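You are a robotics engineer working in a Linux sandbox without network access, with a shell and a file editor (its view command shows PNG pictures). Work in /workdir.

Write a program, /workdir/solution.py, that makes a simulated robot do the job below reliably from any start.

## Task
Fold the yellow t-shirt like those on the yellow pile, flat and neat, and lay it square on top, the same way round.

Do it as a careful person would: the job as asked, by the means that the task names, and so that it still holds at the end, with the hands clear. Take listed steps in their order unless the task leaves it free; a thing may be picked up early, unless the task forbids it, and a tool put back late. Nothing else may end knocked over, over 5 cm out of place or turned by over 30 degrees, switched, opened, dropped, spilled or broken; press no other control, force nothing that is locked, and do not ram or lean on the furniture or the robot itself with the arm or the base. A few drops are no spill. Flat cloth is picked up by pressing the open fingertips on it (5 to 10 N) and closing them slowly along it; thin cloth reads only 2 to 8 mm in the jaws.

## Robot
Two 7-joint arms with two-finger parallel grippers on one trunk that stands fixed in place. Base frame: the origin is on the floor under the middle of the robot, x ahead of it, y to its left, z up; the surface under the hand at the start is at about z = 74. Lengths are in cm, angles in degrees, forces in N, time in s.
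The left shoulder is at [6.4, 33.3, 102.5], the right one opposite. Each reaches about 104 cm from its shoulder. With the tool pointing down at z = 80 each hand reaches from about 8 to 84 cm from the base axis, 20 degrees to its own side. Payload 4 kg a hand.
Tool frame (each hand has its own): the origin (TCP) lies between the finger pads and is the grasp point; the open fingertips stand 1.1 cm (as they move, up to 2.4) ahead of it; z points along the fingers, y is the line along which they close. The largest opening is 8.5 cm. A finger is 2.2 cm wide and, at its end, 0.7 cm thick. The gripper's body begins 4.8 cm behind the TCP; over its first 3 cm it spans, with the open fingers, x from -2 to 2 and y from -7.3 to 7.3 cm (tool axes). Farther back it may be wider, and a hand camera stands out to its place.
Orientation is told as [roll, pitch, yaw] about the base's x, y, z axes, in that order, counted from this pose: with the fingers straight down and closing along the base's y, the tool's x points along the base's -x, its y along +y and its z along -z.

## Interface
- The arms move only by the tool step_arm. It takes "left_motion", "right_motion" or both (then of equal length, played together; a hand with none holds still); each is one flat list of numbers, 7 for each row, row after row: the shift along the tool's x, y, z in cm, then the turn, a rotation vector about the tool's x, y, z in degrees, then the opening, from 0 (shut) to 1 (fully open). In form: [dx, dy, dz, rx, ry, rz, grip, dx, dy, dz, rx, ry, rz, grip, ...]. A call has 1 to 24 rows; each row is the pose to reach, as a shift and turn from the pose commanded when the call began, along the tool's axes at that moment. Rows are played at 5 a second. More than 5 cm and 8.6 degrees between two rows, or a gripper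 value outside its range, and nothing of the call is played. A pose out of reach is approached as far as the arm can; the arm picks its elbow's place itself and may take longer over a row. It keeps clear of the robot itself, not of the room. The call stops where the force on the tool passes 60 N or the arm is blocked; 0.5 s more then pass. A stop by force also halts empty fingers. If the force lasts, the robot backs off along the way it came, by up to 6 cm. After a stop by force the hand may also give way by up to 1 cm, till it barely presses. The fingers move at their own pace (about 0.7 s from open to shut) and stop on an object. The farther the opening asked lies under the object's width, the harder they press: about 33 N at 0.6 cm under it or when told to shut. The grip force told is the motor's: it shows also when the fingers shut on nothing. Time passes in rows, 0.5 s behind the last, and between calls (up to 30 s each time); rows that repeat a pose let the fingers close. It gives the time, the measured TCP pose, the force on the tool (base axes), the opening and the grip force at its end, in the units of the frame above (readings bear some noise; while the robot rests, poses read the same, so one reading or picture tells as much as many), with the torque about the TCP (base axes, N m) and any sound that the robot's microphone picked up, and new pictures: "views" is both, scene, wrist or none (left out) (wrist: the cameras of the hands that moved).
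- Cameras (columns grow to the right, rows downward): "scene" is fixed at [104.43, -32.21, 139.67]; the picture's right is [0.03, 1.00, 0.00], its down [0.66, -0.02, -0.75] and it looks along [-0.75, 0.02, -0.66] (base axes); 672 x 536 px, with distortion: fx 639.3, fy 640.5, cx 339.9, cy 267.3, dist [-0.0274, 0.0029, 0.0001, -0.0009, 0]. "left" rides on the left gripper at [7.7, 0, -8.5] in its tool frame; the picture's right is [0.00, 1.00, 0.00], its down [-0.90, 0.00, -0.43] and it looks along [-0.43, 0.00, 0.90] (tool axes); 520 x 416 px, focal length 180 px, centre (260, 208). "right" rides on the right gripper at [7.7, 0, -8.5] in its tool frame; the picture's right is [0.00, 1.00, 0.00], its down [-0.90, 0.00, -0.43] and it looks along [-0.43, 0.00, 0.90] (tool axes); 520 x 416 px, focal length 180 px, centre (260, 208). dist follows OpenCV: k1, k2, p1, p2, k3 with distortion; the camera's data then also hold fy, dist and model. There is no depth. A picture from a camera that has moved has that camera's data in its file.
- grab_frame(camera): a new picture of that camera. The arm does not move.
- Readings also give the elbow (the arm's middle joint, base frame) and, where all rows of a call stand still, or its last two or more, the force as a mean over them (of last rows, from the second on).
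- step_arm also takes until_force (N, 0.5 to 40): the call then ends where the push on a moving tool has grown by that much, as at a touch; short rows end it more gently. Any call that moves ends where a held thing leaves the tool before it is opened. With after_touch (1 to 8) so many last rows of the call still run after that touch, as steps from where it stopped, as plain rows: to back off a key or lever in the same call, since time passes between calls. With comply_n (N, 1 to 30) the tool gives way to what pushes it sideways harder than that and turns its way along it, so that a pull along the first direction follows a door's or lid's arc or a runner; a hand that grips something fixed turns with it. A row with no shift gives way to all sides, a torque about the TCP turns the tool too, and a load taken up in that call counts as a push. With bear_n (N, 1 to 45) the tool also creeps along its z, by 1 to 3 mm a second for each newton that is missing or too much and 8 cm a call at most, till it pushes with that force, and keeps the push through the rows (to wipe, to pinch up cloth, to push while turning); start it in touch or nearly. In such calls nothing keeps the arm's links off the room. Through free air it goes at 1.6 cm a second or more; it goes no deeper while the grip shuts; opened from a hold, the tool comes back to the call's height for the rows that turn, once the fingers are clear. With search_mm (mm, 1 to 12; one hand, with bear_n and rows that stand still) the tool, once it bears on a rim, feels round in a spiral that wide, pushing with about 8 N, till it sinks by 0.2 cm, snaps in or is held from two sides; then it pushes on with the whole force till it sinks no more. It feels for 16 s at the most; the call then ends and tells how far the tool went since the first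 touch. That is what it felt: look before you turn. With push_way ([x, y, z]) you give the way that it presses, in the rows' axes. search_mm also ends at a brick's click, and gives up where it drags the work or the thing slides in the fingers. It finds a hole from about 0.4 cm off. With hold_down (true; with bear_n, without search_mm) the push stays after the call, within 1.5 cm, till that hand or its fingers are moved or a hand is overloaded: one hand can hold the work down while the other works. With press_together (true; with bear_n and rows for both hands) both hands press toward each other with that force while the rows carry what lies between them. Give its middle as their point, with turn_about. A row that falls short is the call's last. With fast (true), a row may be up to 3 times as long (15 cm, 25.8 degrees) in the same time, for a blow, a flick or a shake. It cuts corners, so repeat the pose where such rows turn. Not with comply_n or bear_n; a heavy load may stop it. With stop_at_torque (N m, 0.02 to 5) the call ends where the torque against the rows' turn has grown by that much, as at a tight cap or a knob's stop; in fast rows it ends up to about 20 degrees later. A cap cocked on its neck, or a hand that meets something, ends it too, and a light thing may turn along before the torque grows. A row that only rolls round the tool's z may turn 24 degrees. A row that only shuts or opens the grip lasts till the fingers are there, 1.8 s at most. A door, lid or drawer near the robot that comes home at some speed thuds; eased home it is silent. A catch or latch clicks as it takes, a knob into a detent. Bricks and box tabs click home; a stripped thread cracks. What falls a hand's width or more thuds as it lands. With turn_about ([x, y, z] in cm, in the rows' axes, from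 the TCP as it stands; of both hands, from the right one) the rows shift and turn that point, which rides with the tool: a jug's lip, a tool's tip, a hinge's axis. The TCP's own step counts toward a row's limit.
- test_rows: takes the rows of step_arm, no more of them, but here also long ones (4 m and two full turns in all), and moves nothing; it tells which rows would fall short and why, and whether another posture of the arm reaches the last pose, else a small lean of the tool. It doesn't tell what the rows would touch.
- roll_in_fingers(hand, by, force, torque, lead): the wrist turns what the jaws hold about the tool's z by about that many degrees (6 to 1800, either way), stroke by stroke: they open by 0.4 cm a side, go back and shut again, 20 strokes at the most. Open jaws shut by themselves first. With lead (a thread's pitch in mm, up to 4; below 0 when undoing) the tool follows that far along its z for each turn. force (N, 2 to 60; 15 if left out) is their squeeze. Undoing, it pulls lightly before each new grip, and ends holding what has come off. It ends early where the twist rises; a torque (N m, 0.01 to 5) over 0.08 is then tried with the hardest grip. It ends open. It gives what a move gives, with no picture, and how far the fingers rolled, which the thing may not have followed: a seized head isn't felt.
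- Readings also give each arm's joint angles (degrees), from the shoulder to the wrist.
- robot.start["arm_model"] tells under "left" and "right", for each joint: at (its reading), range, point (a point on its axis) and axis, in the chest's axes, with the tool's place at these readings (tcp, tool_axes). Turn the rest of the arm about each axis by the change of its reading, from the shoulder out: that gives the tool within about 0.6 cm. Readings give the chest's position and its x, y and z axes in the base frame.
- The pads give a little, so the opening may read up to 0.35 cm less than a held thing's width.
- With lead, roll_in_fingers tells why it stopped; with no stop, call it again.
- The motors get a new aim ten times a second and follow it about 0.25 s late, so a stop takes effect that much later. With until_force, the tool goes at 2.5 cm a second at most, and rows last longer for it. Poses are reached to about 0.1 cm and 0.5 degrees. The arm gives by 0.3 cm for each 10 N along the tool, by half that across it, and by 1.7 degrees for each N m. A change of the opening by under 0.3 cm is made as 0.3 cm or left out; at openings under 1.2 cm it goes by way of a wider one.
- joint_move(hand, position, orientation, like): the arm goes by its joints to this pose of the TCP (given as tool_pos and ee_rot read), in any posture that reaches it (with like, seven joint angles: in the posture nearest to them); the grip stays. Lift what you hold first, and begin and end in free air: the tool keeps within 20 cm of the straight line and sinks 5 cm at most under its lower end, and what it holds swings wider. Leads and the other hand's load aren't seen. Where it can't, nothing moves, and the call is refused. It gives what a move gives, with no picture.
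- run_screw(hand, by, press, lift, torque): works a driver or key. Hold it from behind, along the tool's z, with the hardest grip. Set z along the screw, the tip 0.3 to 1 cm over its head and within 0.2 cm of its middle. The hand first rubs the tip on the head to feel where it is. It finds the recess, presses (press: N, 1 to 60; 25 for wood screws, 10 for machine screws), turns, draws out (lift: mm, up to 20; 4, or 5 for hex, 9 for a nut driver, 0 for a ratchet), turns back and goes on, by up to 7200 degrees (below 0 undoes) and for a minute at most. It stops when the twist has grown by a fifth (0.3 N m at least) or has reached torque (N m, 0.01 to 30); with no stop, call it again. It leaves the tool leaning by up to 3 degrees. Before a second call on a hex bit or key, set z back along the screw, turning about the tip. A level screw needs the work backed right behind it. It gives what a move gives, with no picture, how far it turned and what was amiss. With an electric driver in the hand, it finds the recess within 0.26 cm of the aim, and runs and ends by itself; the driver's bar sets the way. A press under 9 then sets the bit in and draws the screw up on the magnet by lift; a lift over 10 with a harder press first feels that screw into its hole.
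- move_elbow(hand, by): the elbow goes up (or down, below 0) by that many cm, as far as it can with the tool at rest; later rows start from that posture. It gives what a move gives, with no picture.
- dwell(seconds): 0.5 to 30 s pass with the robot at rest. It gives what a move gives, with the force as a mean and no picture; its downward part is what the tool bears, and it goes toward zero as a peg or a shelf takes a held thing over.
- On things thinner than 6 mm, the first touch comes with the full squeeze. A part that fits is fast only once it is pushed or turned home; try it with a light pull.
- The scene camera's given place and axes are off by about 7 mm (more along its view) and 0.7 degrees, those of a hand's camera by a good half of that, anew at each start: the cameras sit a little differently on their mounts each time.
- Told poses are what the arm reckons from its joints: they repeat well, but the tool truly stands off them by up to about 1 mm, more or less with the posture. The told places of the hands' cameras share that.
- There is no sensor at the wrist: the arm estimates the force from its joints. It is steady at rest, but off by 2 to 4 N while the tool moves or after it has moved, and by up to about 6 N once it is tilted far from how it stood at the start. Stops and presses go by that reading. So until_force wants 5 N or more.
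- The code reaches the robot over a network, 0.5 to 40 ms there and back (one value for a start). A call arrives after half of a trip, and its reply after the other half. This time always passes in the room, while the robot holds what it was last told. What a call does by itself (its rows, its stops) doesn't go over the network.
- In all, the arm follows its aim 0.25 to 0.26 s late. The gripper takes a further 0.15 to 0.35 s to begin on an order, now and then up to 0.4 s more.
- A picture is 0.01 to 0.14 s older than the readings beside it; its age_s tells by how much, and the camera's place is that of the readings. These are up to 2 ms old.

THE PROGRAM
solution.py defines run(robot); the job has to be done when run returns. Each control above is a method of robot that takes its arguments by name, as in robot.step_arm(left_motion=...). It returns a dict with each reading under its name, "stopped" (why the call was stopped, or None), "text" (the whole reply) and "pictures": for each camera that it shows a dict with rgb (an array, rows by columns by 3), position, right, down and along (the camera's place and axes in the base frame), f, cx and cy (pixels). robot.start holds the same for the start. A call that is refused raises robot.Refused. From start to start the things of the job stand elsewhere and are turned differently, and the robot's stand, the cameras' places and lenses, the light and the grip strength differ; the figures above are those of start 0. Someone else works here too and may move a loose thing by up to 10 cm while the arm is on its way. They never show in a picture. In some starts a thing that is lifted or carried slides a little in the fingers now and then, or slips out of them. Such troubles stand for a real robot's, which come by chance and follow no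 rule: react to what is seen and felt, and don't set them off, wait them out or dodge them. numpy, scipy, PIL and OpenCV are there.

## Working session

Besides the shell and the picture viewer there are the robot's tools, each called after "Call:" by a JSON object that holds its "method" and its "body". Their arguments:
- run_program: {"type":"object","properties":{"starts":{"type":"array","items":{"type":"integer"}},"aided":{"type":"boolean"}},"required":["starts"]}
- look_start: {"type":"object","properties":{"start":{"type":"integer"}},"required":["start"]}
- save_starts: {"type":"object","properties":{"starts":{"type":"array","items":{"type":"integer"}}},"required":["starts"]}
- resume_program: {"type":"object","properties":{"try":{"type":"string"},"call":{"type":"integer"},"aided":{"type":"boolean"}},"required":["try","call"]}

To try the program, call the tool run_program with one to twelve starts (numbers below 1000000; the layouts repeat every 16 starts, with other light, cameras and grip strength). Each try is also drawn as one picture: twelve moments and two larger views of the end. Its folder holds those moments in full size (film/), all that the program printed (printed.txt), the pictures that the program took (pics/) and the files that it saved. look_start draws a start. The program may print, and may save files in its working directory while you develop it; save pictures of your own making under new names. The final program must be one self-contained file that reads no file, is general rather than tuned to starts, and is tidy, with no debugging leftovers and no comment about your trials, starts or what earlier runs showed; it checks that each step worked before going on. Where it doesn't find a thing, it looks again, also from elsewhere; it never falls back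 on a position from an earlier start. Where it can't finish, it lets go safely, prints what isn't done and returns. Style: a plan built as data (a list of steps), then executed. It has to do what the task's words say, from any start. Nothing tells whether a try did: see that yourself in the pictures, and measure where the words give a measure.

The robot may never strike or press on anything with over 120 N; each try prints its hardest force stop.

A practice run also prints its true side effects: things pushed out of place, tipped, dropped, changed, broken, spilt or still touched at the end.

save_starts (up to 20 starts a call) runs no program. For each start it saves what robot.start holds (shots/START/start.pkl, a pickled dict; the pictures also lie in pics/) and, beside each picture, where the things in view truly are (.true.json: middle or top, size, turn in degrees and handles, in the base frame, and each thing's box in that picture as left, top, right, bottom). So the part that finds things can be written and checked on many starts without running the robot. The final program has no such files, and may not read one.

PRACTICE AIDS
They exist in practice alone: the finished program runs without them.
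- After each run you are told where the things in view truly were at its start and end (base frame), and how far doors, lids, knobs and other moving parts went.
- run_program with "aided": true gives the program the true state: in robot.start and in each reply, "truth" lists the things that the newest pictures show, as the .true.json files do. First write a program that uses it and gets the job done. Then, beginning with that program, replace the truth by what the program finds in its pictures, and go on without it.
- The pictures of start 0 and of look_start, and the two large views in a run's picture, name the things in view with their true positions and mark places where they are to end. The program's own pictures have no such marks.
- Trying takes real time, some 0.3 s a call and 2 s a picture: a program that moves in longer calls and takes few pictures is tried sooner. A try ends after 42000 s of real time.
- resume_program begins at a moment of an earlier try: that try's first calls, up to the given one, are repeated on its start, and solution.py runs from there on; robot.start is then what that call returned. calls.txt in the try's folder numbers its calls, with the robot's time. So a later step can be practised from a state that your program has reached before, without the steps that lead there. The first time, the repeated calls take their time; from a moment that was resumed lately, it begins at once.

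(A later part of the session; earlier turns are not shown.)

```bash
cd /workdir && cat dev/c_see.py
```

```text
# ---------------------------------------------------------------- pictures

def project(shot, points):
    """Pixels of points in a picture; far outside it for those that cannot be in it."""
    d = np.asarray(points, float) - np.array(shot["position"])
    depth = d @ shot["along"]
    depth = np.where(depth > 1, depth, np.nan)
    x, y = d @ shot["right"] / depth, d @ shot["down"] / depth
    if "dist" in shot:
        k1, k2, p1, p2, k3 = shot["dist"]
        r = x * x + y * y
        k = np.where(r < 1, 1 + k1 * r + k2 * r ** 2 + k3 * r ** 3, np.nan)
        x, y = x * k + 2 * p1 * x * y + p2 * (r + 2 * x * x), y * k + p1 * (r + 2 * y * y) + 2 * p2 * x * y
    pixels = np.stack([shot["f"] * x + shot["cx"], shot.get("fy", shot["f"]) * y + shot["cy"]], -1)
    return np.nan_to_num(pixels, nan=-99.0).clip(-9999, 9999).astype(np.float32)


def sample(shot, points, image):
    pixels = project(shot, points)
    return cv2.remap(image, pixels[..., 0], pixels[..., 1], cv2.INTER_LINEAR)


def sample_mask(shot, points, mask):
    return sample(shot, points, mask.astype(np.uint8) * 255) > 127


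TINTS = np.array([(-0.19, -0.16), (0.2, -0.84)])    # logarithms of red and blue over green: the table, the shirts
CASTS = np.linspace(-0.35, 0.35, 71)


class Balance:
    """Learns a camera's colour cast from the table and the shirts in its pictures, and takes it out."""

    def __init__(self):
        self.votes = np.zeros((len(TINTS), len(CASTS), len(CASTS)))

    def __call__(self, shot):
        rgb = cv2.GaussianBlur(shot["rgb"].astype(np.float32), (0, 0), 0.7) + 0.01
        tints = np.log(rgb[..., ::2] / rgb[..., 1:2])[(rgb[..., 1] > 50) & (rgb.max(-1) < 250)]
        for votes, tint in zip(self.votes, TINTS):
            votes += cv2.GaussianBlur(np.histogram2d(*(tints - tint).T, len(CASTS), [(-0.355, 0.355)] * 2)[0], (0, 0), 3)
        score = np.log(self.votes + 1).sum(0) - (CASTS ** 2 + CASTS[:, None] ** 2) / 0.05
        red, blue = CASTS[list(np.unravel_index(score.argmax(), score.shape))]
        self.cast = red, blue  #dev
        r, g, b = (rgb / np.exp([red, 0, blue]).astype(np.float32)).transpose(2, 0, 1)
        return {**shot, "planes": (np.where(rgb[..., 0] > 250, np.maximum(r, 1.2 * g), r), g, b)}   # bright yellow clips its red


def is_table(shot):
    r, g, b = shot["planes"]
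    tint = (g - r) / (g + 1)
    green = (g > 1.01 * b) & (b > 0.88 * r)
    sure = green & (tint > 0.08) & (g > 60)
    if not sure.any():
        return sure
    return green & (tint > 0.45 * np.median(tint[sure])) & (g > 0.55 * np.median(g[sure]))


def is_dyed(shot):
    """Pixels of the shirts' strong yellow; in dim light the print's brown passes too."""
    r, g, b = shot["planes"]
    return opened((r > 0.97 * g) & (r - b > 0.45 * r) & (r > 30), 1)


def is_print(shot):
    r, g, b = shot["planes"]
    dyed, redness, depth = is_dyed(shot), (r - g) / (np.abs(r - b) + 1), (r - b) / (r + 1)
    if not dyed.any():
        return dyed
    return opened(grown(dyed, 20) & (depth > 0.64 * np.median(depth[dyed])) & (redness > np.percentile(redness[dyed], 30) + 0.13), 1)


def is_cloth(shot):
    """Dyed pixels with their blurred rim and the pale spot inside the print."""
    r, g, b = shot["planes"]
    brown = is_print(shot)
    dyed = is_dyed(shot) | brown
    return dyed | grown(dyed, 1) & (r - b > 0.3 * r) | grown(brown, 12) & (r > g) & (r - b > 0.1 * r) & (r > 110)


def disc(radius):
    return cv2.getStructuringElement(cv2.MORPH_ELLIPSE, (2 * radius + 1, 2 * radius + 1))


def opened(mask, radius):
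    return cv2.morphologyEx(mask.astype(np.uint8), cv2.MORPH_OPEN, disc(radius)) > 0


def grown(mask, radius):
    return cv2.dilate(mask.astype(np.uint8), disc(radius)) > 0


def outline(mask):
    """Cells (row, column) round the largest patch of a mask."""
    return max(cv2.findContours(mask.astype(np.uint8), cv2.RETR_EXTERNAL, cv2.CHAIN_APPROX_NONE)[0],
               key=cv2.contourArea)[:, 0, ::-1]


def filled(cells, shape):
    return cv2.fillPoly(np.zeros(shape, np.uint8), [np.ascontiguousarray(cells[:, ::-1], np.int32)], 1) > 0


def largest(mask):
    """The largest patch, with its holes filled."""
    return filled(outline(mask), mask.shape) if mask.any() else mask


def hull(mask):
    return filled(cv2.convexHull(np.argwhere(mask).astype(np.int32))[:, 0], mask.shape)


class Grid:
    """Square cells on the table's plane, from the corner `low` to the corner `high`."""

    def __init__(self, low, high, cell):
        self.low, self.cell = np.array(low, float), cell
        self.xy = np.stack(np.meshgrid(*(np.arange(a, b, cell) for a, b in zip(low, high)), indexing="ij"), -1)

    def read(self, values, xy):
        cells = np.moveaxis((xy - self.low) / self.cell, -1, 0)
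        return map_coordinates(values, cells.reshape(2, -1), float, 1, "nearest").reshape(cells.shape[1:])

    def depth(self, mask):
        """Distance to the mask's edge: positive inside it, negative outside."""
        inside, outside = (cv2.distanceTransform(m.astype(np.uint8), cv2.DIST_L2, 5) for m in (mask, ~mask))
        return (inside - outside + 0.5 - mask) * self.cell


ROOM = Grid((0, -150), (160, 110), 0.5)


def table_seen(shots):
    return opened(np.any([sample_mask(s, above(ROOM.xy, 0), is_table(s)) for s in shots], 0), 2)


def front_edge(top):
    """The table's near edge: the direction into the table, and its distance from the base."""
    rim = ROOM.xy[tuple(outline(top).T)]
    best = (0,)
    for into in way(np.arange(-80, 80, 0.5)):
        far = rim @ into
        near = np.percentile(far, 3) + 0.5
        best = max(best, ((np.abs(far - near) < 0.8).sum(), into, near), key=lambda b: b[0])
    return best[1:]


# ---------------------------------------------------------------- garments seen from above

BODY, LENGTH, NECK = 16.0, 44.2, 5.3            # the shirt: half its width, its length, half its collar
PRINT, EARS = 26.3, 31.1                        # from the hem to the print's middle and to its top
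SEAM = way(np.arange(-170, -9, 4)) * (5.9, 6.6) + (0, 43)   # round the collar's front
PATTERN = Grid((-40, -18), (40, 62), 0.5)
HALF_SHIRT = np.array([(BODY, 0), (BODY, 27), (20.5, 26), (24.5, 33.5), (13, 40), (NECK, LENGTH), (2.5, LENGTH - 1.2)])
SILHOUETTE = PATTERN.depth(filled((np.r_[HALF_SHIRT, HALF_SHIRT[::-1] * (-1, 1)] - PATTERN.low) / PATTERN.cell, PATTERN.xy.shape[:2]))


def both_sides(*strokes):
    """Points along strokes (start, end, count) and along their mirror images, as x and y."""
    half = np.concatenate([np.linspace(*stroke) for stroke in strokes])
    return np.concatenate([half, half * (-1, 1)]).T


def flat_shape():
    """The outline of the spread shirt, without its sleeves."""
    return both_sides(((1, 0), (13, 0), 3), ((BODY, 3), (BODY, 13), 3), ((BODY, 17), (BODY, 23), 4),
                      ((13, 40), (NECK, LENGTH - 0.4), 4), ((3, LENGTH - 1.2), (1, LENGTH - 1.4), 2))


def folded_shape(width, length):
    """The outline of the shirt with its sides folded in, from the collar down to this length."""
    return both_sides(((1, 0), (width / 2 - 2, 0), 4), ((width / 2, 2), (width / 2, length - 4), 8),
                      ((7.5, length - 1.7), (NECK - 0.5, length - 0.2), 3), ((3, length - 0.9), (1, length - 1.1), 2))


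class View:
    """The cloth round a place as a picture shows it, mapped onto the level at which it lies."""

    def __init__(self, shot, centre, height, radius, allowed):
        self.grid = Grid(centre - radius, centre + radius, 0.25)
        level = above(self.grid.xy, height)
        allowed, self.brown = allowed(level), sample_mask(shot, level, is_print(shot))
        yellow = largest(opened(sample_mask(shot, level, is_dyed(shot)) & ~self.brown & allowed, 1))
        if self.area(yellow) < 15:
            raise Setback("no cloth is in view")
        self.mask = largest(opened(sample_mask(shot, level, is_cloth(shot)) & allowed & grown(hull(yellow), 3), 1))
        self.print = largest(opened(self.brown & self.mask, 2))
        self.print = hull(self.print) if self.print.any() else self.print
        self.light = np.log(sample(shot, level, shot["planes"][1]) + 5)
        self.depth = cv2.GaussianBlur(self.grid.depth(self.mask), (0, 0), 1.2)
        self.points, self.rim = self.grid.xy[self.mask], self.grid.xy[tuple(outline(self.mask).T)]
        self.centre = self.points.mean(0)
        self.face_up = self.area(self.print) > 15
        self.emblem = self.grid.xy[self.print].mean(0) if self.face_up else self.centre
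        self.image = sample(shot, level, shot['rgb'])  #dev

    def area(self, mask):
        return mask.sum() * self.grid.cell ** 2

    def fit(self, shape, frame, size=(), most=np.inf):
        """The frame and size with which a shape lies on the cloth's edge, and how far the cloth passes its points."""
        def misfit(values):
            return np.minimum(self.grid.read(self.depth, Frame(values[:2], way(values[2])).at(*shape(*values[3:]))), most)

        found = least_squares(misfit, [*frame.origin, angle(frame.up), *size], loss="soft_l1", f_scale=0.5, max_nfev=40)
        return Frame(found.x[:2], way(found.x[2])), found.x[3:], found.fun

    def fit_spread(self, expected):
        """Frame and misfits of a shirt that lies more or less open, turned any way; its collar is expected that way."""
        window, best = Grid((-34, -34), (35, 35), 1).xy, (-np.inf,)
        for up in way(np.arange(0, 360, 7.5)):
            x, y = Frame(-up * LENGTH / 2, up).own(window)
            weights = (np.clip(PATTERN.read(SILHOUETTE, np.stack([x, y], -1)), -4, 2) / 2,
                       3 * np.clip(7 - np.hypot(x, y - PRINT), 0, 4) / 4, 12 * np.clip(4 - np.hypot(x, y - PRINT + 3), 0, 3) / 3)
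            score = sum(cv2.filter2D(mask[::4, ::4].astype(np.float32), -1, weight, borderType=cv2.BORDER_CONSTANT)
                        for mask, weight in zip((self.mask, self.print, self.print & ~self.brown), weights)) + 15 * up @ expected
            middle = self.grid.xy[::4, ::4].reshape(-1, 2)[score.argmax()]
            best = max(best, (score.max(), Frame(middle - up * LENGTH / 2, up)), key=lambda b: b[0])
        frame, _, misfit = self.fit(flat_shape, best[1], most=3)
        return frame, misfit

    def fit_folded(self):
        """Frame, size and a measure of misfit of a folded shirt that shows its print."""
        if not self.face_up:
            raise Setback("no folded shirt shows its print")
        fits = []
        for up in way(np.arange(0, 360, 45)):
            frame, size, misfit = self.fit(folded_shape, Frame(self.emblem - 5 * up, up), (0.6 * 2 * BODY, LENGTH / 2))
            fits.append((frame, size, np.abs(misfit).mean() + apart(frame.at(0, 5), self.emblem) / 5))
        return min(fits, key=lambda fit: fit[2])

    def shading(self, frame, width, low, high):
        """How much lighter or darker than their surroundings the points in a patch of plain cloth are."""
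        x, y = frame.own(self.grid.xy)
        plain = ((self.depth > 1.2) & ~grown(self.print, 5)).astype(np.float32)
        fine, broad = (cv2.GaussianBlur(self.light * plain, (0, 0), s) / (cv2.GaussianBlur(plain, (0, 0), s) + 1e-6)
                       for s in (2, 8))
        patch = (plain > 0) & (np.abs(x) < width / 2) & (y > low) & (y < high)
        return np.abs(fine - broad)[patch] if patch.any() else np.ones(1)

    def collar(self, frame):
        """How far to the right of the frame's axis the collar's dark seam has its middle."""
        dark = cv2.GaussianBlur(self.light, (0, 0), 2.4) - self.light
        shifts = Grid((-4, -2.5), (4.1, 2.1), 0.25).xy.reshape(-1, 2)
        seams = frame.at(*np.moveaxis(shifts[:, None] + SEAM, -1, 0))
        return shifts[np.argmax(self.grid.read(dark, seams).clip(-0.05, 0.08).mean(1) - np.abs(shifts[:, 0]) / 1000), 0]

    def grip(self, scores):
        """The point of the rim that scores best, and the direction from there into the cloth."""
        point = self.rim[np.argmax(scores)]
        return point, unit(self.points[apart(self.points, point) < 4].mean(0) - point)

    def sharpness(self):
        """For each point of the rim, how little cloth lies round it."""
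        share = cv2.filter2D(self.mask.astype(np.float32), -1, disc(12) / disc(12).sum())
        return 1 - self.grid.read(share, self.rim)

    def extent(self, xy, direction):
        """How far the cloth reaches from a point along a direction."""
        across, along = Frame(xy, direction).own(self.rim)
        near = np.abs(across) < max(0.5, np.abs(across).min() + 0.2)
        return along[near].max()

    def draw(self, name, frame, shape=None, marks=()):  #dev
        im = self.image[..., ::-1].copy(); px = lambda p: tuple(int(v) for v in ((p - self.grid.low) * 4)[::-1])  #dev
        for p in self.rim[::3]: im[px(p)[::-1]] = (255, 0, 0)  #dev
        if shape is not None:  #dev
            for p in frame.at(*shape): cv2.circle(im, px(p), 1, (0, 0, 255), -1)  #dev
        for p in marks: cv2.circle(im, px(p), 3, (255, 0, 255), 1)  #dev
        X, Y = np.meshgrid(np.arange(-32, 32, 0.2), np.arange(54, -10, -0.2))  #dev
        c = ((frame.at(X, Y) - self.grid.low) * 4).astype(np.float32)  #dev
        cv2.imwrite(name + '.png', cv2.remap(im, c[..., 1], c[..., 0], cv2.INTER_LINEAR))  #dev
```

```bash
cd /workdir && sed -n 1,470p dev/d_job.py
```

```text
# ---------------------------------------------------------------- the table and what stands on it

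CORNERS = np.array([(-1, -1), (1, -1), (1, 1), (-1, 1)])
HELD = 0.08                                     # the least opening that means cloth in the jaws
ROUNDING = np.array([0.45, 0.6])                # rounded edges make a pile look this much smaller on each side
PARKED = 2.0                                    # how near to its goal the pile is pushed
FACE = (16, -10, 6)                             # the patch between a folded shirt's collar and its fold: width, from, to
CURVING = 1.4                                   # the most degrees that it is turned in a centimetre's push


class Bench(Arms):
    """Looks at the table, and keeps track of its free room and of the pile."""

    def __init__(self, robot):
        super().__init__(robot)
        self.balance = {hand: Balance() for hand in HANDS}
        self.balance['scene'] = lambda shot: shot  #dev
        self.shots = [self.balance[hand](robot.start["pictures"][hand]) for hand in HANDS]
        self.into = self.edge = self.inside = self.room = None
        self.pile = self.home = self.half = self.top = None
        self.crease = None                      # shading that marks a wrinkle in this light
        self.overlap = np.zeros(2)              # how far a shirt laid on the pile shifts the middle of its outline
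        self.misses = 0

    def picture(self, hand):
        return self.balance[hand](self.call("grab_frame", camera=hand)["pictures"][hand])

    def aside(self):
        """A shift of the viewpoint that changes with every fruitless look."""
        return way(137 * self.misses) * min(6 * self.misses, 14)

    def rest_pose(self, hand):
        heading = angle(self.into) + (20 if hand == "left" else -15)
        return above(SHOULDER[hand][:2] + 52 * way(heading), 32), tool(heading, 12), FULL_OPEN

    def look(self, place, height, hand="right"):
        """A hand's picture from over a place; the other hand, if it is empty, keeps out of it."""
        goals, idle = {hand: view_pose(hand, place, height)}, other(hand)
        if self.opening[idle] > 0 and apart(self.tip(idle), self.rest_pose(idle)[0]) > 3:
            goals[idle] = self.rest_pose(idle)
        self.travel(goals)
        return self.picture(hand)

    def map_table(self):
        green = table_seen(self.shots)
        cloth = np.any([sample_mask(shot, above(ROOM.xy, 0), is_cloth(shot)) for shot in self.shots], 0)
        self.inside = np.minimum(ROOM.depth(hull(largest(green))), ROOM.xy @ self.into - self.edge)
        self.room = ROOM.depth(~opened((self.inside > 1.5) & ~green & ~grown(cloth, 4), 3))
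        cv2.imwrite('map.png', np.dstack([np.clip(self.room * 20, 0, 255), np.clip(self.inside * 20, 0, 255), cloth * 255]).astype(np.uint8))  #dev

    def survey(self):
        seen = table_seen(self.shots[:2])
        if seen.sum() * ROOM.cell ** 2 < 300:
            self.go({hand: view_pose(hand, SHOULDER[hand][:2] + (50, 0) + self.aside(), 55) for hand in HANDS})
            self.shots[:2] = [self.picture(hand) for hand in HANDS]
            raise Setback("the table is not in view")
        self.into, near = front_edge(largest(seen))
        self.edge = near + 1.2                  # the table's green front face makes its edge look nearer
        goals = {}
        for hand, x, y, height in (("left", -18, 25, 46), ("right", -20, 29, 54)):
            foot = SHOULDER[hand][:2] + self.into * (self.edge - SHOULDER[hand][:2] @ self.into)
            goals[hand] = view_pose(hand, Frame(foot, self.into).at(x, y) + self.aside(), height)
        self.go({hand: self.unwinding(hand, goals[hand]) for hand in HANDS}, goals, fast=True)
        self.shots += [self.picture(hand) for hand in HANDS]
        self.straighten(HANDS)
        self.map_table()

    def back_off(self, shift):
        with suppress(Setback):                 # losing touch may end this move early
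            self.go({"right": (self.tip("right") + shift,), "rows": 2})

    def pile_gap(self, xy, pile=None):
        """Distance from the pile, whose shirts do not lie quite flush."""
        x, y = (pile or self.pile).own(xy)
        return np.maximum(np.abs(x) - self.half[0] - 0.5, np.abs(y - 0.8) - self.half[1] - 0.8)

    def free(self, xy):
        return np.minimum(ROOM.read(self.room, xy), self.pile_gap(xy))

    def shirt_view(self, shot, place, radius=42, height=0.4):
        """The cloth on the table, without the pile."""
        eye = np.array(shot["position"])

        def allowed(level):
            sights = [eye + (level - eye) * (TABLE_Z + z - eye[2]) / (level[..., 2:] - eye[2])
                      for z in np.linspace(0, self.top, 4)]
            return (ROOM.read(self.inside, level[..., :2]) > -2) & (self.pile_gap(np.array(sights)[..., :2]) > 0.5).all(0)

        return View(shot, place, height, radius, allowed)

    def pile_view(self, shot, place, height):
        return View(shot, place, height, 22, lambda level: apart(level[..., :2], place) < 21)

    def find_pile(self):
        """Knows the pile by its print and outline, and feels how high it is."""
        fits, level = [], 5
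        for shot in self.shots[-2:]:
            brown = sample_mask(shot, above(ROOM.xy, level), is_print(shot)) & (self.inside > 0)
            count, patches = cv2.connectedComponents(opened(brown, 2).astype(np.uint8))
            for patch in range(1, count):
                with suppress(Setback):
                    fits.append(self.pile_view(shot, ROOM.xy[patches == patch].mean(0), level).fit_folded())
        frame, size, misfit = min(fits, key=lambda fit: fit[2], default=(None, None, np.inf))
        log('   pile candidates', [(r1(f[0].origin), r1(f[1]), round(f[2], 2)) for f in fits])  #dev
        if misfit > 2.5:
            self.misses += 1
            raise Setback("no pile is in view")
        middle = frame.at(0, size[1] / 2)
        self.travel({"right": (above(middle, 17), tool(bearing("right", middle)), 3), "left": self.rest_pose("left")})
        self.go({"right": (above(middle, 11),)})
        touched = self.go({"right": (above(middle, 1),), "step": 0.5}, until_force=6)
        self.top = self.tip("right")[2] - TABLE_Z
        self.go({"right": (self.tip("right") + 5 * UP,)})
        if not touched or self.top > 10:
            raise Setback("the pile's top was not felt")
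        self.half = None
        shot = self.measure_pile(Frame(middle, frame.up))
        self.home = self.pile
        self.crease = max(np.percentile(self.pile_view(shot, self.pile.origin, self.top - 0.3).shading(self.pile, *FACE), 83), 0.045)
        log('   crease', round(self.crease, 3))  #dev

    def wrinkles(self, view, frame, *patch):
        """The share of a patch that is more shaded than the pile's smooth top."""
        return (view.shading(frame, *patch) > self.crease).mean()

    def measure_pile(self, expected):
        """Finds the pile's middle and axes near the expected ones; the first time, also its size."""
        for attempt in range(3):
            place = expected.origin + 5 * attempt * way(120 * attempt)
            shot = self.look(place, self.top + 34 + 5 * attempt)
            with suppress(Setback):
                view = self.pile_view(shot, place, self.top - 1)
                if self.half is None:
                    frame, size, misfit = view.fit_folded()
                else:
                    size = 2 * (self.half - ROUNDING)
                    frame, _, misfit = view.fit(lambda: folded_shape(*size), Frame(expected.at(0, -self.half[1]), expected.up), most=4)
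                    misfit = np.median(np.abs(misfit))
                view.draw(f'v{self.calls:03d}_pile', frame, folded_shape(*size))  #dev
                if misfit < 1.5:
                    self.half = size / 2 + ROUNDING
                    self.pile = Frame(frame.at(*((0, size[1] / 2 + 0.1) - self.overlap)), frame.up)
                    log(f'[{self.calls}] t={self.state["clock"]} pile', r1(self.pile.origin), round(angle(frame.up), 1), 'expected', r1(expected.origin), 'size', r1(size), 'misfit', round(misfit, 2), 'top', round(self.top, 2), 'truth', [(t['centre'], wrap(t['yaw'] + 90)) for k, t in self.truths.items() if k != 'shirt'])  #dev
                    return shot
        raise Setback("the pile is not where it was expected")

    def pushing_points(self, start, end, shares):
        """Where the pushed face is touched, and its inward normal, at shares of the arc that takes the pile from one frame to another."""
        stroke, turn = end.origin - start.origin, turn_between(start.up, end.up)
        sides = np.array([start.right, start.up, -start.right, -start.up])
        side = np.argmax(turned(sides, turn / 2) @ stroke)
        ahead, course = turned(sides[side], turn * shares), turned(stroke, turn * (shares - 0.5))
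        middle = start.origin + np.outer(shares, stroke) - np.outer(np.radians(turn) * shares * (1 - shares) / 2, left_of(stroke))
        lever = np.radians(turn) * (self.half @ self.half) / 3 / np.linalg.norm(stroke)
        return middle - course * self.half[side % 2] / (course[0] @ ahead[0]) - lever * left_of(ahead), ahead

    def first_stroke(self, goal, room):
        """Where the first push is to end: it runs along one of the pile's axes, aslant and curved only as far as
        friction allows. Of two pushes, the roomier order is taken."""
        def cost(start, end):
            if apart(start.origin, end.origin) < PARKED:
                return 0
            (touch,), (ahead,) = self.pushing_points(start, end, np.zeros(1))
            fingers, corners = touch - 3.3 * ahead, end.at(*(CORNERS * self.half).T)
            return (5 + over(11 - ROOM.read(room, fingers)) ** 2 / 8 + over(27 - apart(fingers, SHOULDER["right"][:2])) ** 2 / 8
                    + (over(2 - ROOM.read(room, corners)) ** 2 + over(-4 - ROOM.read(self.inside, corners)) ** 2).sum())

        pile, turn = self.pile, turn_between(self.pile.up, goal.up)
        midway = Frame(pile.origin, turned(pile.up, turn / 2))
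        x, y = midway.own(goal.origin)
        strokes = np.array([(np.clip(x, -abs(y) / 5, abs(y) / 5), y), (x, np.clip(y, -abs(x) / 5, abs(x) / 5))])
        stops = [Frame(midway.at(*stroke), turned(pile.up, np.clip(turn, -CURVING * far, CURVING * far)))
                 for stroke, far in zip(strokes, apart(strokes, 0)) if far >= min(3, apart(strokes, 0).max())]
        return min(stops, key=lambda stop: cost(pile, stop) + cost(stop, goal) + abs(turn_between(stop.up, goal.up)) / 10)

    @staticmethod
    def pushing_pose(place, ahead, backward):
        """Both fingertips stand at the lowest shirt; close to the shoulder the hand rolls aside, and one pushes."""
        choices = tool(angle(ahead), 10, np.array(sorted(range(-40, 41, 5), key=abs)))
        axes = choices[np.argmin(over(strain("right", above(place, 1.3), choices[..., 2]) + 0.3))]
        if backward or abs(axes[2, 1]) < 0.2:
            return above(place, 1.2), tool(angle(-ahead)) if backward else axes, 5.5
        return above(place + 1.6 * np.sign(axes[2, 1]) * axes[:2, 1], 0.5 + sag(axes)), axes, 2.5

    def push_pile(self, end):
        """Slides the pile with the fingertips on its lowest shirt."""
        touches, aheads = self.pushing_points(self.pile, end, np.linspace(0, 1, 5))
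        backward = np.abs(wrap(angle(aheads) - bearing("right", touches))).max() > 125
        for gap in (3.3, 5.8):
            tip, axes, opening = self.pushing_pose(touches[0] - gap * aheads[0], aheads[0], backward)
            log('   push', r1(self.pile.own(end.origin)), 'turn', round(turn_between(self.pile.up, end.up)), 'from', r1(tip), 'roll', round(np.degrees(np.arcsin(axes[2, 1]))), 'lean', round(np.degrees(np.arcsin(axes[2, 0]))))  #dev
            self.travel({"right": (above(tip[:2], self.top + 13), axes, opening)})
            self.go({"right": (above(tip[:2], self.top + 3), axes)})
            self.go({"right": (tip, axes), "step": 0.5}, until_force=8)
            raised = self.tip("right")[2] - tip[2]
            if raised < 0.7:
                break
        else:
            raise Setback("there is no room for the fingers beside the pile")
        poses = [self.pushing_pose(touch - 0.8 * ahead, ahead, backward) for touch, ahead in zip(touches, aheads)]
        blocked = self.go(*[{"right": (tip + raised * UP, *rest), "step": 0.5} for tip, *rest in poses], until_force=20)
        self.show(f'pushed, blocked {blocked}'); self.picture('scene')  #dev
        reached = self.tip("right")
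        self.back_off(np.r_[-2 * aheads[-1], 1])
        self.measure_pile(Frame(end.origin + (reached - poses[-1][0])[:2], self.pile.up if blocked else end.up))
        if blocked:
            raise Setback("the pile does not slide")

    def move_pile(self, goal, shirt=None, near=PARKED):
        """Slides the pile into a frame, keeping clear of the shirt in a view."""
        room = self.room if shirt is None else np.minimum(self.room, 4 - shirt.grid.read(shirt.depth, ROOM.xy))
        for _ in range(6):
            if apart(self.pile.origin, goal.origin) < near:
                return
            self.push_pile(self.first_stroke(goal, room))
        raise Setback("the pile does not go where it is pushed")

    def return_pile(self):
        """Slides the pile back to where it stood; if it is left turned, out and back once more."""
        self.move_pile(self.home, near=3)
        turn = turn_between(self.pile.up, self.home.up)
        if abs(turn) > 18:
            self.push_pile(Frame(self.pile.at(-8, 0), turned(self.pile.up, turn.clip(-8 * CURVING, 8 * CURVING))))
            self.move_pile(self.home, near=3)
        if abs(turn_between(self.pile.up, self.home.up)) > 25:
            raise Setback("the pile stands turned against how it stood")


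# ---------------------------------------------------------------- handling cloth

@dataclass
class Grip:
    """A place to pinch, and the direction from the cloth's edge inward."""
    place: np.ndarray
    inward: np.ndarray
    headings: tuple = ()                        # where the hand may face; if given, only the outer finger gathers
    opening: float = 3.2
    least: float = 0.17                         # the opening that means a good hold


def facing(direction):
    """The headings of a hand whose jaws close across this direction."""
    return angle(direction), angle(-direction)


def ramp(drop, drag):
    """The way (distance from its end, height) along which cloth that hangs down by `drop` is laid and dragged."""
    return [(drop + drag, drop + 3), (drop - 3, drop - 4)]


class Hands(Bench):
    """Pinches, lays and lets go of cloth."""

    def __init__(self, robot):
        super().__init__(robot)
        self.taken = {}                         # each hand's pose just after its last pinch

    def holding(self):
        return [hand for hand in HANDS if self.opening[hand] == 0 and HELD <= self.width(hand) < 1.5]

    def check_hold(self, hands):
        if not set(hands) <= set(self.holding()):
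            raise Setback("the cloth has slipped from the fingers")

    def press_and_shut(self, low, shifts, clear, press):
        self.go({hand: (low[hand] + clear * UP,) for hand in low})
        before = {hand: self.push(hand) for hand in low}
        self.go({"step": 0.5, **{hand: (low[hand] - 0.9 * UP,) for hand in low}}, until_force=6)

        def deeper(hand, least):
            return self.tip(hand) - UP * np.clip((press - self.push(hand) + before[hand]) / 18, least, 0.5)

        touch = {h: (round(float(self.tip(h)[2] - low[h][2]), 2), self.push(h)) for h in low}  #dev
        self.go({hand: (deeper(hand, 0.15) - 0.2 * abs(self.axes(hand)[2, 0]) * UP,) for hand in low})
        mid = {h: self.push(h) for h in low}  #dev
        deep = {hand: deeper(hand, 0) for hand in low}
        self.go({hand: (deep[hand],) for hand in low},
                {"rows": 3, **{hand: (deep[hand] + shifts[hand], None, 1.5) for hand in low}},
                {hand: (None, None, 0) for hand in low}, {hand: (deep[hand] + shifts[hand] + 2.5 * UP,) for hand in low})
        for h in low: log(f'   pinch {h} at {r1(low[h])} head {wrap(heading_of(self.axes(h))):.0f} lean {np.degrees(np.arcsin(self.axes(h)[2,0])):.0f} shift {np.linalg.norm(shifts[h]):.1f} touch {touch[h]} F {before[h]} {mid[h]} width {self.width(h)} t={self.state["clock"]}')  #dev

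    def pinch(self, grips, rest=0.35, clear=1.0):
        """Pinches cloth that lies `rest` high and lifts it a little."""
        axes = self.stances({hand: above(grip.place, rest) for hand, grip in grips.items()},
                            {hand: grip.headings or [bearing(hand, grip.place)] for hand, grip in grips.items()}, PINCHING)
        shifts = {hand: axes[hand][:, 1] * (axes[hand][:2, 1] @ grip.inward) * bool(grip.headings) * grip.opening / 2
                  for hand, grip in grips.items()}
        for attempt in range(3):
            low = {hand: above(grip.place + 0.5 * attempt * grip.inward, rest) + heel(axes[hand]) for hand, grip in grips.items()}
            if attempt == 0:
                self.travel({hand: (low[hand] + (clear + 1 + sag(axes[hand])) * UP - 6 * axes[hand][:, 2], axes[hand], grip.opening)
                             for hand, grip in grips.items()})
            else:
                self.go({hand: (low[hand] + clear * UP,) for hand in low},
                        {hand: (None, None, grip.opening) for hand, grip in grips.items()})
            self.press_and_shut(low, shifts, clear, 8 + attempt)
            self.taken.update({hand: (self.tip(hand), axes[hand]) for hand in grips})
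            grips = {hand: grip for hand, grip in grips.items() if self.width(hand) < (grip.least if attempt < 2 else HELD)}
            if not grips:
                return
        raise Setback("the fingers found no hold")

    def tauten(self, most):
        """Draws the hands apart, to this span at most, until the cloth pulls, and eases off again."""
        def at(span):
            return {hand: (above(middle + sign * span / 2 * line, 11),) for hand, sign in zip(HANDS, (-1, 1))}

        left, right = (self.tip(hand)[:2] for hand in HANDS)
        middle, line = (left + right) / 2, unit(right - left)
        self.go(at(self.span()))
        taut = self.go({"step": 0.3, **at(max(most, self.span() + 1))}, until_force=5)
        log(f'   tauten {apart(left, right):.1f} -> {self.span():.1f} of {most:.1f} taut {taut} F {self.state["left_force"]} {self.state["right_force"]} w {self.width("left")} {self.width("right")}')  #dev
        self.go(at(max(self.span() - 1 - 0.8 * taut, apart(left, right))))
        self.check_hold(HANDS)

    def hang(self, ends, trail, path, rest, manner, support=0.0, pace=3.5):
        """Hangs what both hands hold at the start of a path (see ramp). Gives the legs that lay it down
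        along that, so that it trails from the hands, which come to `ends`, in the direction `trail`."""
        left, right = (self.tip(hand) for hand in HANDS)
        line = ends["right"] - ends["left"]
        turn = wrap(angle(line) - angle(right - left))
        low = self.stances({hand: above(ends[hand], support + rest) for hand in HANDS},
                           {hand: [heading_of(self.axes(hand)) + turn] for hand in HANDS}, manner)
        descent, high = [], low
        for back, height in [(0, rest), (3, rest + 2)] + path[::-1]:
            tips = {hand: above(ends[hand] + trail * back, support + height + sag(low[hand]) * (height < 8)) for hand in HANDS}
            if height > 8:
                high = self.stances(tips, {hand: [heading_of(low[hand])] for hand in HANDS}, ALOFT, high)
            descent.insert(0, {"step": pace if back else pace / 2, **{hand: (tips[hand], high[hand]) for hand in HANDS}})
        start, goal, ascent = (left + right) / 2, (tips["left"] + tips["right"]) / 2, []
        for rise, share, step in ((0.45, 0.2, 4.5), (0.95, 0.55, 4.5), (1, 1, pace + 1)):
            centre = start + (goal - start) * (share, share, rise)
            span = np.linalg.norm(line) if share == 1 else min(self.span(), np.linalg.norm(line) - 0.8)
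            half = np.r_[way(angle(line) - turn * (1 - share)) * span / 2, 0]
            ascent.append({"step": step, **{hand: (centre + sign * half, between(self.axes(hand), high[hand], share))
                                            for hand, sign in zip(HANDS, (-1, 1))}})
        self.go(*ascent, {"rows": round(11 / pace)})
        self.check_hold(HANDS)
        self.show(f'hung, turn {turn:.0f}'); self.picture('scene')  #dev
        return descent[1:]

    def lay(self, legs):
        self.go(*legs)
        self.check_hold(HANDS)
        self.show('laid')  #dev
        if self.tip('left')[2] > TABLE_Z + 6: self.picture('scene')  #dev

    def let_go(self, strokes, opening=3.2):
        """Opens, the finger on the cloth's side staying where it is, smooths the pinched edge by a stroke, and rises."""
        jaws = {hand: self.axes(hand)[:, 1] * (1, 1, 0) for hand in strokes}
        wide = {hand: self.tip(hand) + jaws[hand] * (jaws[hand][:2] @ unit(strokes[hand])) * opening / 2 for hand in strokes}
        ends = {hand: wide[hand] + np.r_[strokes[hand], 0.1] for hand in strokes}
        self.go({hand: (None, None, 1.4) for hand in strokes}, {"rows": 2, **{hand: (wide[hand], None, opening) for hand in strokes}},
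                {"step": 1.5, **{hand: (ends[hand],) for hand in strokes}},
                {hand: (ends[hand] + 4 * UP - 3 * self.axes(hand)[:, 2],) for hand in strokes})


# ---------------------------------------------------------------- the job

HALF = 22.5                                     # from the hem to where the sides are held for the cross fold
RIGHT, LEFT = 7.3, -6.6                         # the lines along which the halved shirt is held for its side folds
PATS = [(6.3, -5.5), (6.3, 4.5), (-6.3, 4.5), (-6.3, -5.5)]

# Parts of the shirt: how far from the hem they are held, how far apart at most, and what hangs lowest from them.
LEVEL = {"hem": 3.5, "shoulder": 39.0, "sleeve": 35.0}
WIDEST = {"hem": 30.5, "shoulder": 30.5, "sleeve": 42.0}
TAIL = {"hem": "sleeve", "waist": "sleeve", "sleeve": "hem", "shoulder": "hem", "neck": "hem", None: "hem"}

# Where the hands work on the shirt, in its axes: the left hand, the right hand, their height.
FLAT_STATIONS = [((-8.5, 36), (-2, -3), 0), ((-14, 1), (14, 1), 0), ((-14, 52), (14, 52), 44),
                 ((-13, 39), (13, 39), 0), ((-13, -9), (13, -9), 42), ((-14.5, HALF), (14.5, HALF), 0)]
DIAGONAL_STATIONS = [((22, 0), (-22, 0), 0), ((22, 34), (-22, 34), 30), ((22, 0), (12, 27), 0)]
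HALVED_STATIONS = [((-14.5, HALF), (14.5, HALF), 0), ((-14.5, 48), (14.5, 48), 25),
                   ((RIGHT, HALF), (RIGHT, 41), 0), ((RIGHT, HALF), (RIGHT, 41), 20)]
PILE_STATIONS = [((RIGHT, -10), (RIGHT, 8), 8), ((LEFT, -10), (LEFT, 8), 6)]

# Points of the shirt's right half, and the free room that the cloth or a hand needs there.
FLAT_ROOM = [(0, 0, 3), (BODY, 0, 3), (BODY, 15, 3), (22.5, 33, 1.5), (12, 42, 3), (0, LENGTH, 3), (4, 15, 3), (7, 29, 3),
             (14, 2, 7.5), (13, 39, 7.5), (10, 50, 0), (10, -6, 0)]
DIAGONAL_ROOM = [(23, 0, 8), (0, 0, 3), (0, 14, 3), (20, 14, 2), (10, 27, 6), (0, 28, 5)]
HALVED_ROOM = [(0, HALF - 3, 3), (BODY, HALF - 3, 2), (14.5, HALF, 7.5), (22.5, 33, 1), (8, 33, 3), (BODY, LENGTH, 3), (7, LENGTH, 7.5), (12, 49, 0)]


def cramping(frames, needs, room, most=np.inf):
    """A cost for shirts in these frames lacking the free room that they need."""
    return sum(over(min(need, most) - room(frames.at(sign * x, y))) ** 2 / 4 for x, y, need in needs for sign in (-1, 1))


def reaching(frames, stations):
    """A cost for the arms reaching the stations in these frames."""
    return sum(effort(hand, frames.at(*at), height) for *ats, height in stations for hand, at in zip(HANDS, ats))


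def twisting(frames, stations):
    """A cost for the left hand having to face away from the frames' axis to find reach and room at the stations."""
    cost, up, twists = 0, angle(frames.up), np.arange(0, 61, 15)[:, None, None]
    for left, right, height in stations:
        left, right = above(frames.at(*left), height), above(frames.at(*right), height)
        axes = tool(up + wrap(bearing("left", left) - up).clip(-twists, twists), np.arange(20, 51, 10)[:, None])
        gap = room_between(body("left", left, axes), body("right", right, tool(up)))
        cost = cost + ((twists / 30) ** 2 + over(strain("left", left, axes[..., 2]) + 0.5) + over(7 - gap) / 2).min((0, 1))
    return cost


def pushing(starts, ends):
    """A cost for pushing a pile between these frames, which takes two strokes unless it goes along one of its axes."""
    midway, turn = Frame(starts.origin, unit(starts.up + ends.up)), np.abs(turn_between(starts.up, ends.up))
    x, y = midway.own(ends.origin)
    cost = turn / 18 + over(turn - CURVING * np.maximum(np.abs(x), np.abs(y)))
    for along, across, axis in ((x, y, midway.right), (y, x, midway.up)):
        lean = lean_needed("right", starts.origin - 14 * np.sign(along)[..., None] * axis, 0)
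        cost = cost + (np.abs(along) > np.maximum(PARKED, np.abs(across) / 5)) * (0.9 + np.abs(along) / 24 + over(lean - 6) / 3)
    return cost


class Job(Hands):
    """The steps of the plan."""

    def __init__(self, robot):
        super().__init__(robot)
        self.place = self.spot = self.parking = self.waiting = None
        self.shirt = self.view = self.edges = self.collar = self.diagonal = None
        self.parts = {}                         # what part of the shirt each hand took last
        self.lead = None, "neck"                # where to pick the shirt up (None: by its sharpest tip), and what part that is
        self.holds = []                         # the parts by which it can be laid flatter, best first
        self.lays = 0                           # how often it has been laid so
        self.hem_next = False
        self.stacked = False                    # whether it may lie on the pile

    def rank(self, frames, stations, needs, cost, count):
        """The best frames to work in and their costs, by reach, by the room on the table and between the arms."""
        cost = (cost + reaching(frames, stations) / 3 + cramping(frames, needs, lambda xy: ROOM.read(self.room, xy))
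                + 2 * cramping(frames, needs, lambda xy: ROOM.read(self.inside, xy), 3))
        best = np.argsort(cost)[:6 * count]
        frames, cost = frames[best], cost[best]
        crowds = np.array([crowding(frames.at(*left), frames.at(*right), height) for left, right, height in stations])
        cost = cost + (crowds / 3 + 2 * over(crowds - 2)).sum(0)
        best = np.argsort(cost)[:count]
        return frames[best], cost[best]

    def best_frame(self, frames, stations, needs, cost):
        frames, cost = self.rank(frames, stations, needs, cost + cramping(frames, needs, self.pile_gap), 50)
        log(f'   best frame cost {cost.min():.1f}')  #dev
        return frames[0]

    def frames(self, y, turns):
        """Frames with the point (0, y) anywhere on the table's near part, their collars turned so far from straight in."""
        points = ROOM.xy[::4, ::4][(self.inside[::4, ::4] > 2) & (self.room[::4, ::4] > 3)]
        points = points[apart(points, SHOULDER["left"][:2]) < 110]
        ups = np.tile(turned(self.into, turns), (len(points), 1))
        return Frame(np.repeat(points, len(turns), 0) - y * ups, ups)

    def pile_places(self, turns):
        """Frames into which the pile can be pushed, its own first, and their costs."""
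        centres = ROOM.xy[::4, ::4][self.inside[::4, ::4] > 8]
        centres = np.r_[[self.pile.origin], centres[apart(centres, self.pile.origin) < 45]]
        piles = Frame(np.tile(centres, (len(turns), 1)), turned(self.pile.up, np.repeat(turns, len(centres))))
        corners = np.array([piles.at(*corner) for corner in CORNERS * self.half])
        cost = (over(26 - apart(piles.at(0, -self.half[1] - 3.3), SHOULDER["right"][:2])) ** 2 / 12
                + over(14 - ROOM.read(self.inside, piles.origin)) ** 2 / 6 + (over(3 - ROOM.read(self.room, corners)) ** 2).sum(0))
        return piles, np.r_[0, cost[1:]]

    def choose_places(self):
        """Chooses where the pile takes the shirt, where the shirt is spread, and where the pile waits meanwhile."""
        self.view = self.shirt_view(self.shots[-1], self.pile.origin + 25 * left_of(self.into), 60, 1.5)
        self.place = self.view.centre
        parkings, cost = self.pile_places([0, -12, -24])
        beside = Frame(parkings.origin + 35 * left_of(self.into) - 28 * self.into, self.into)
```

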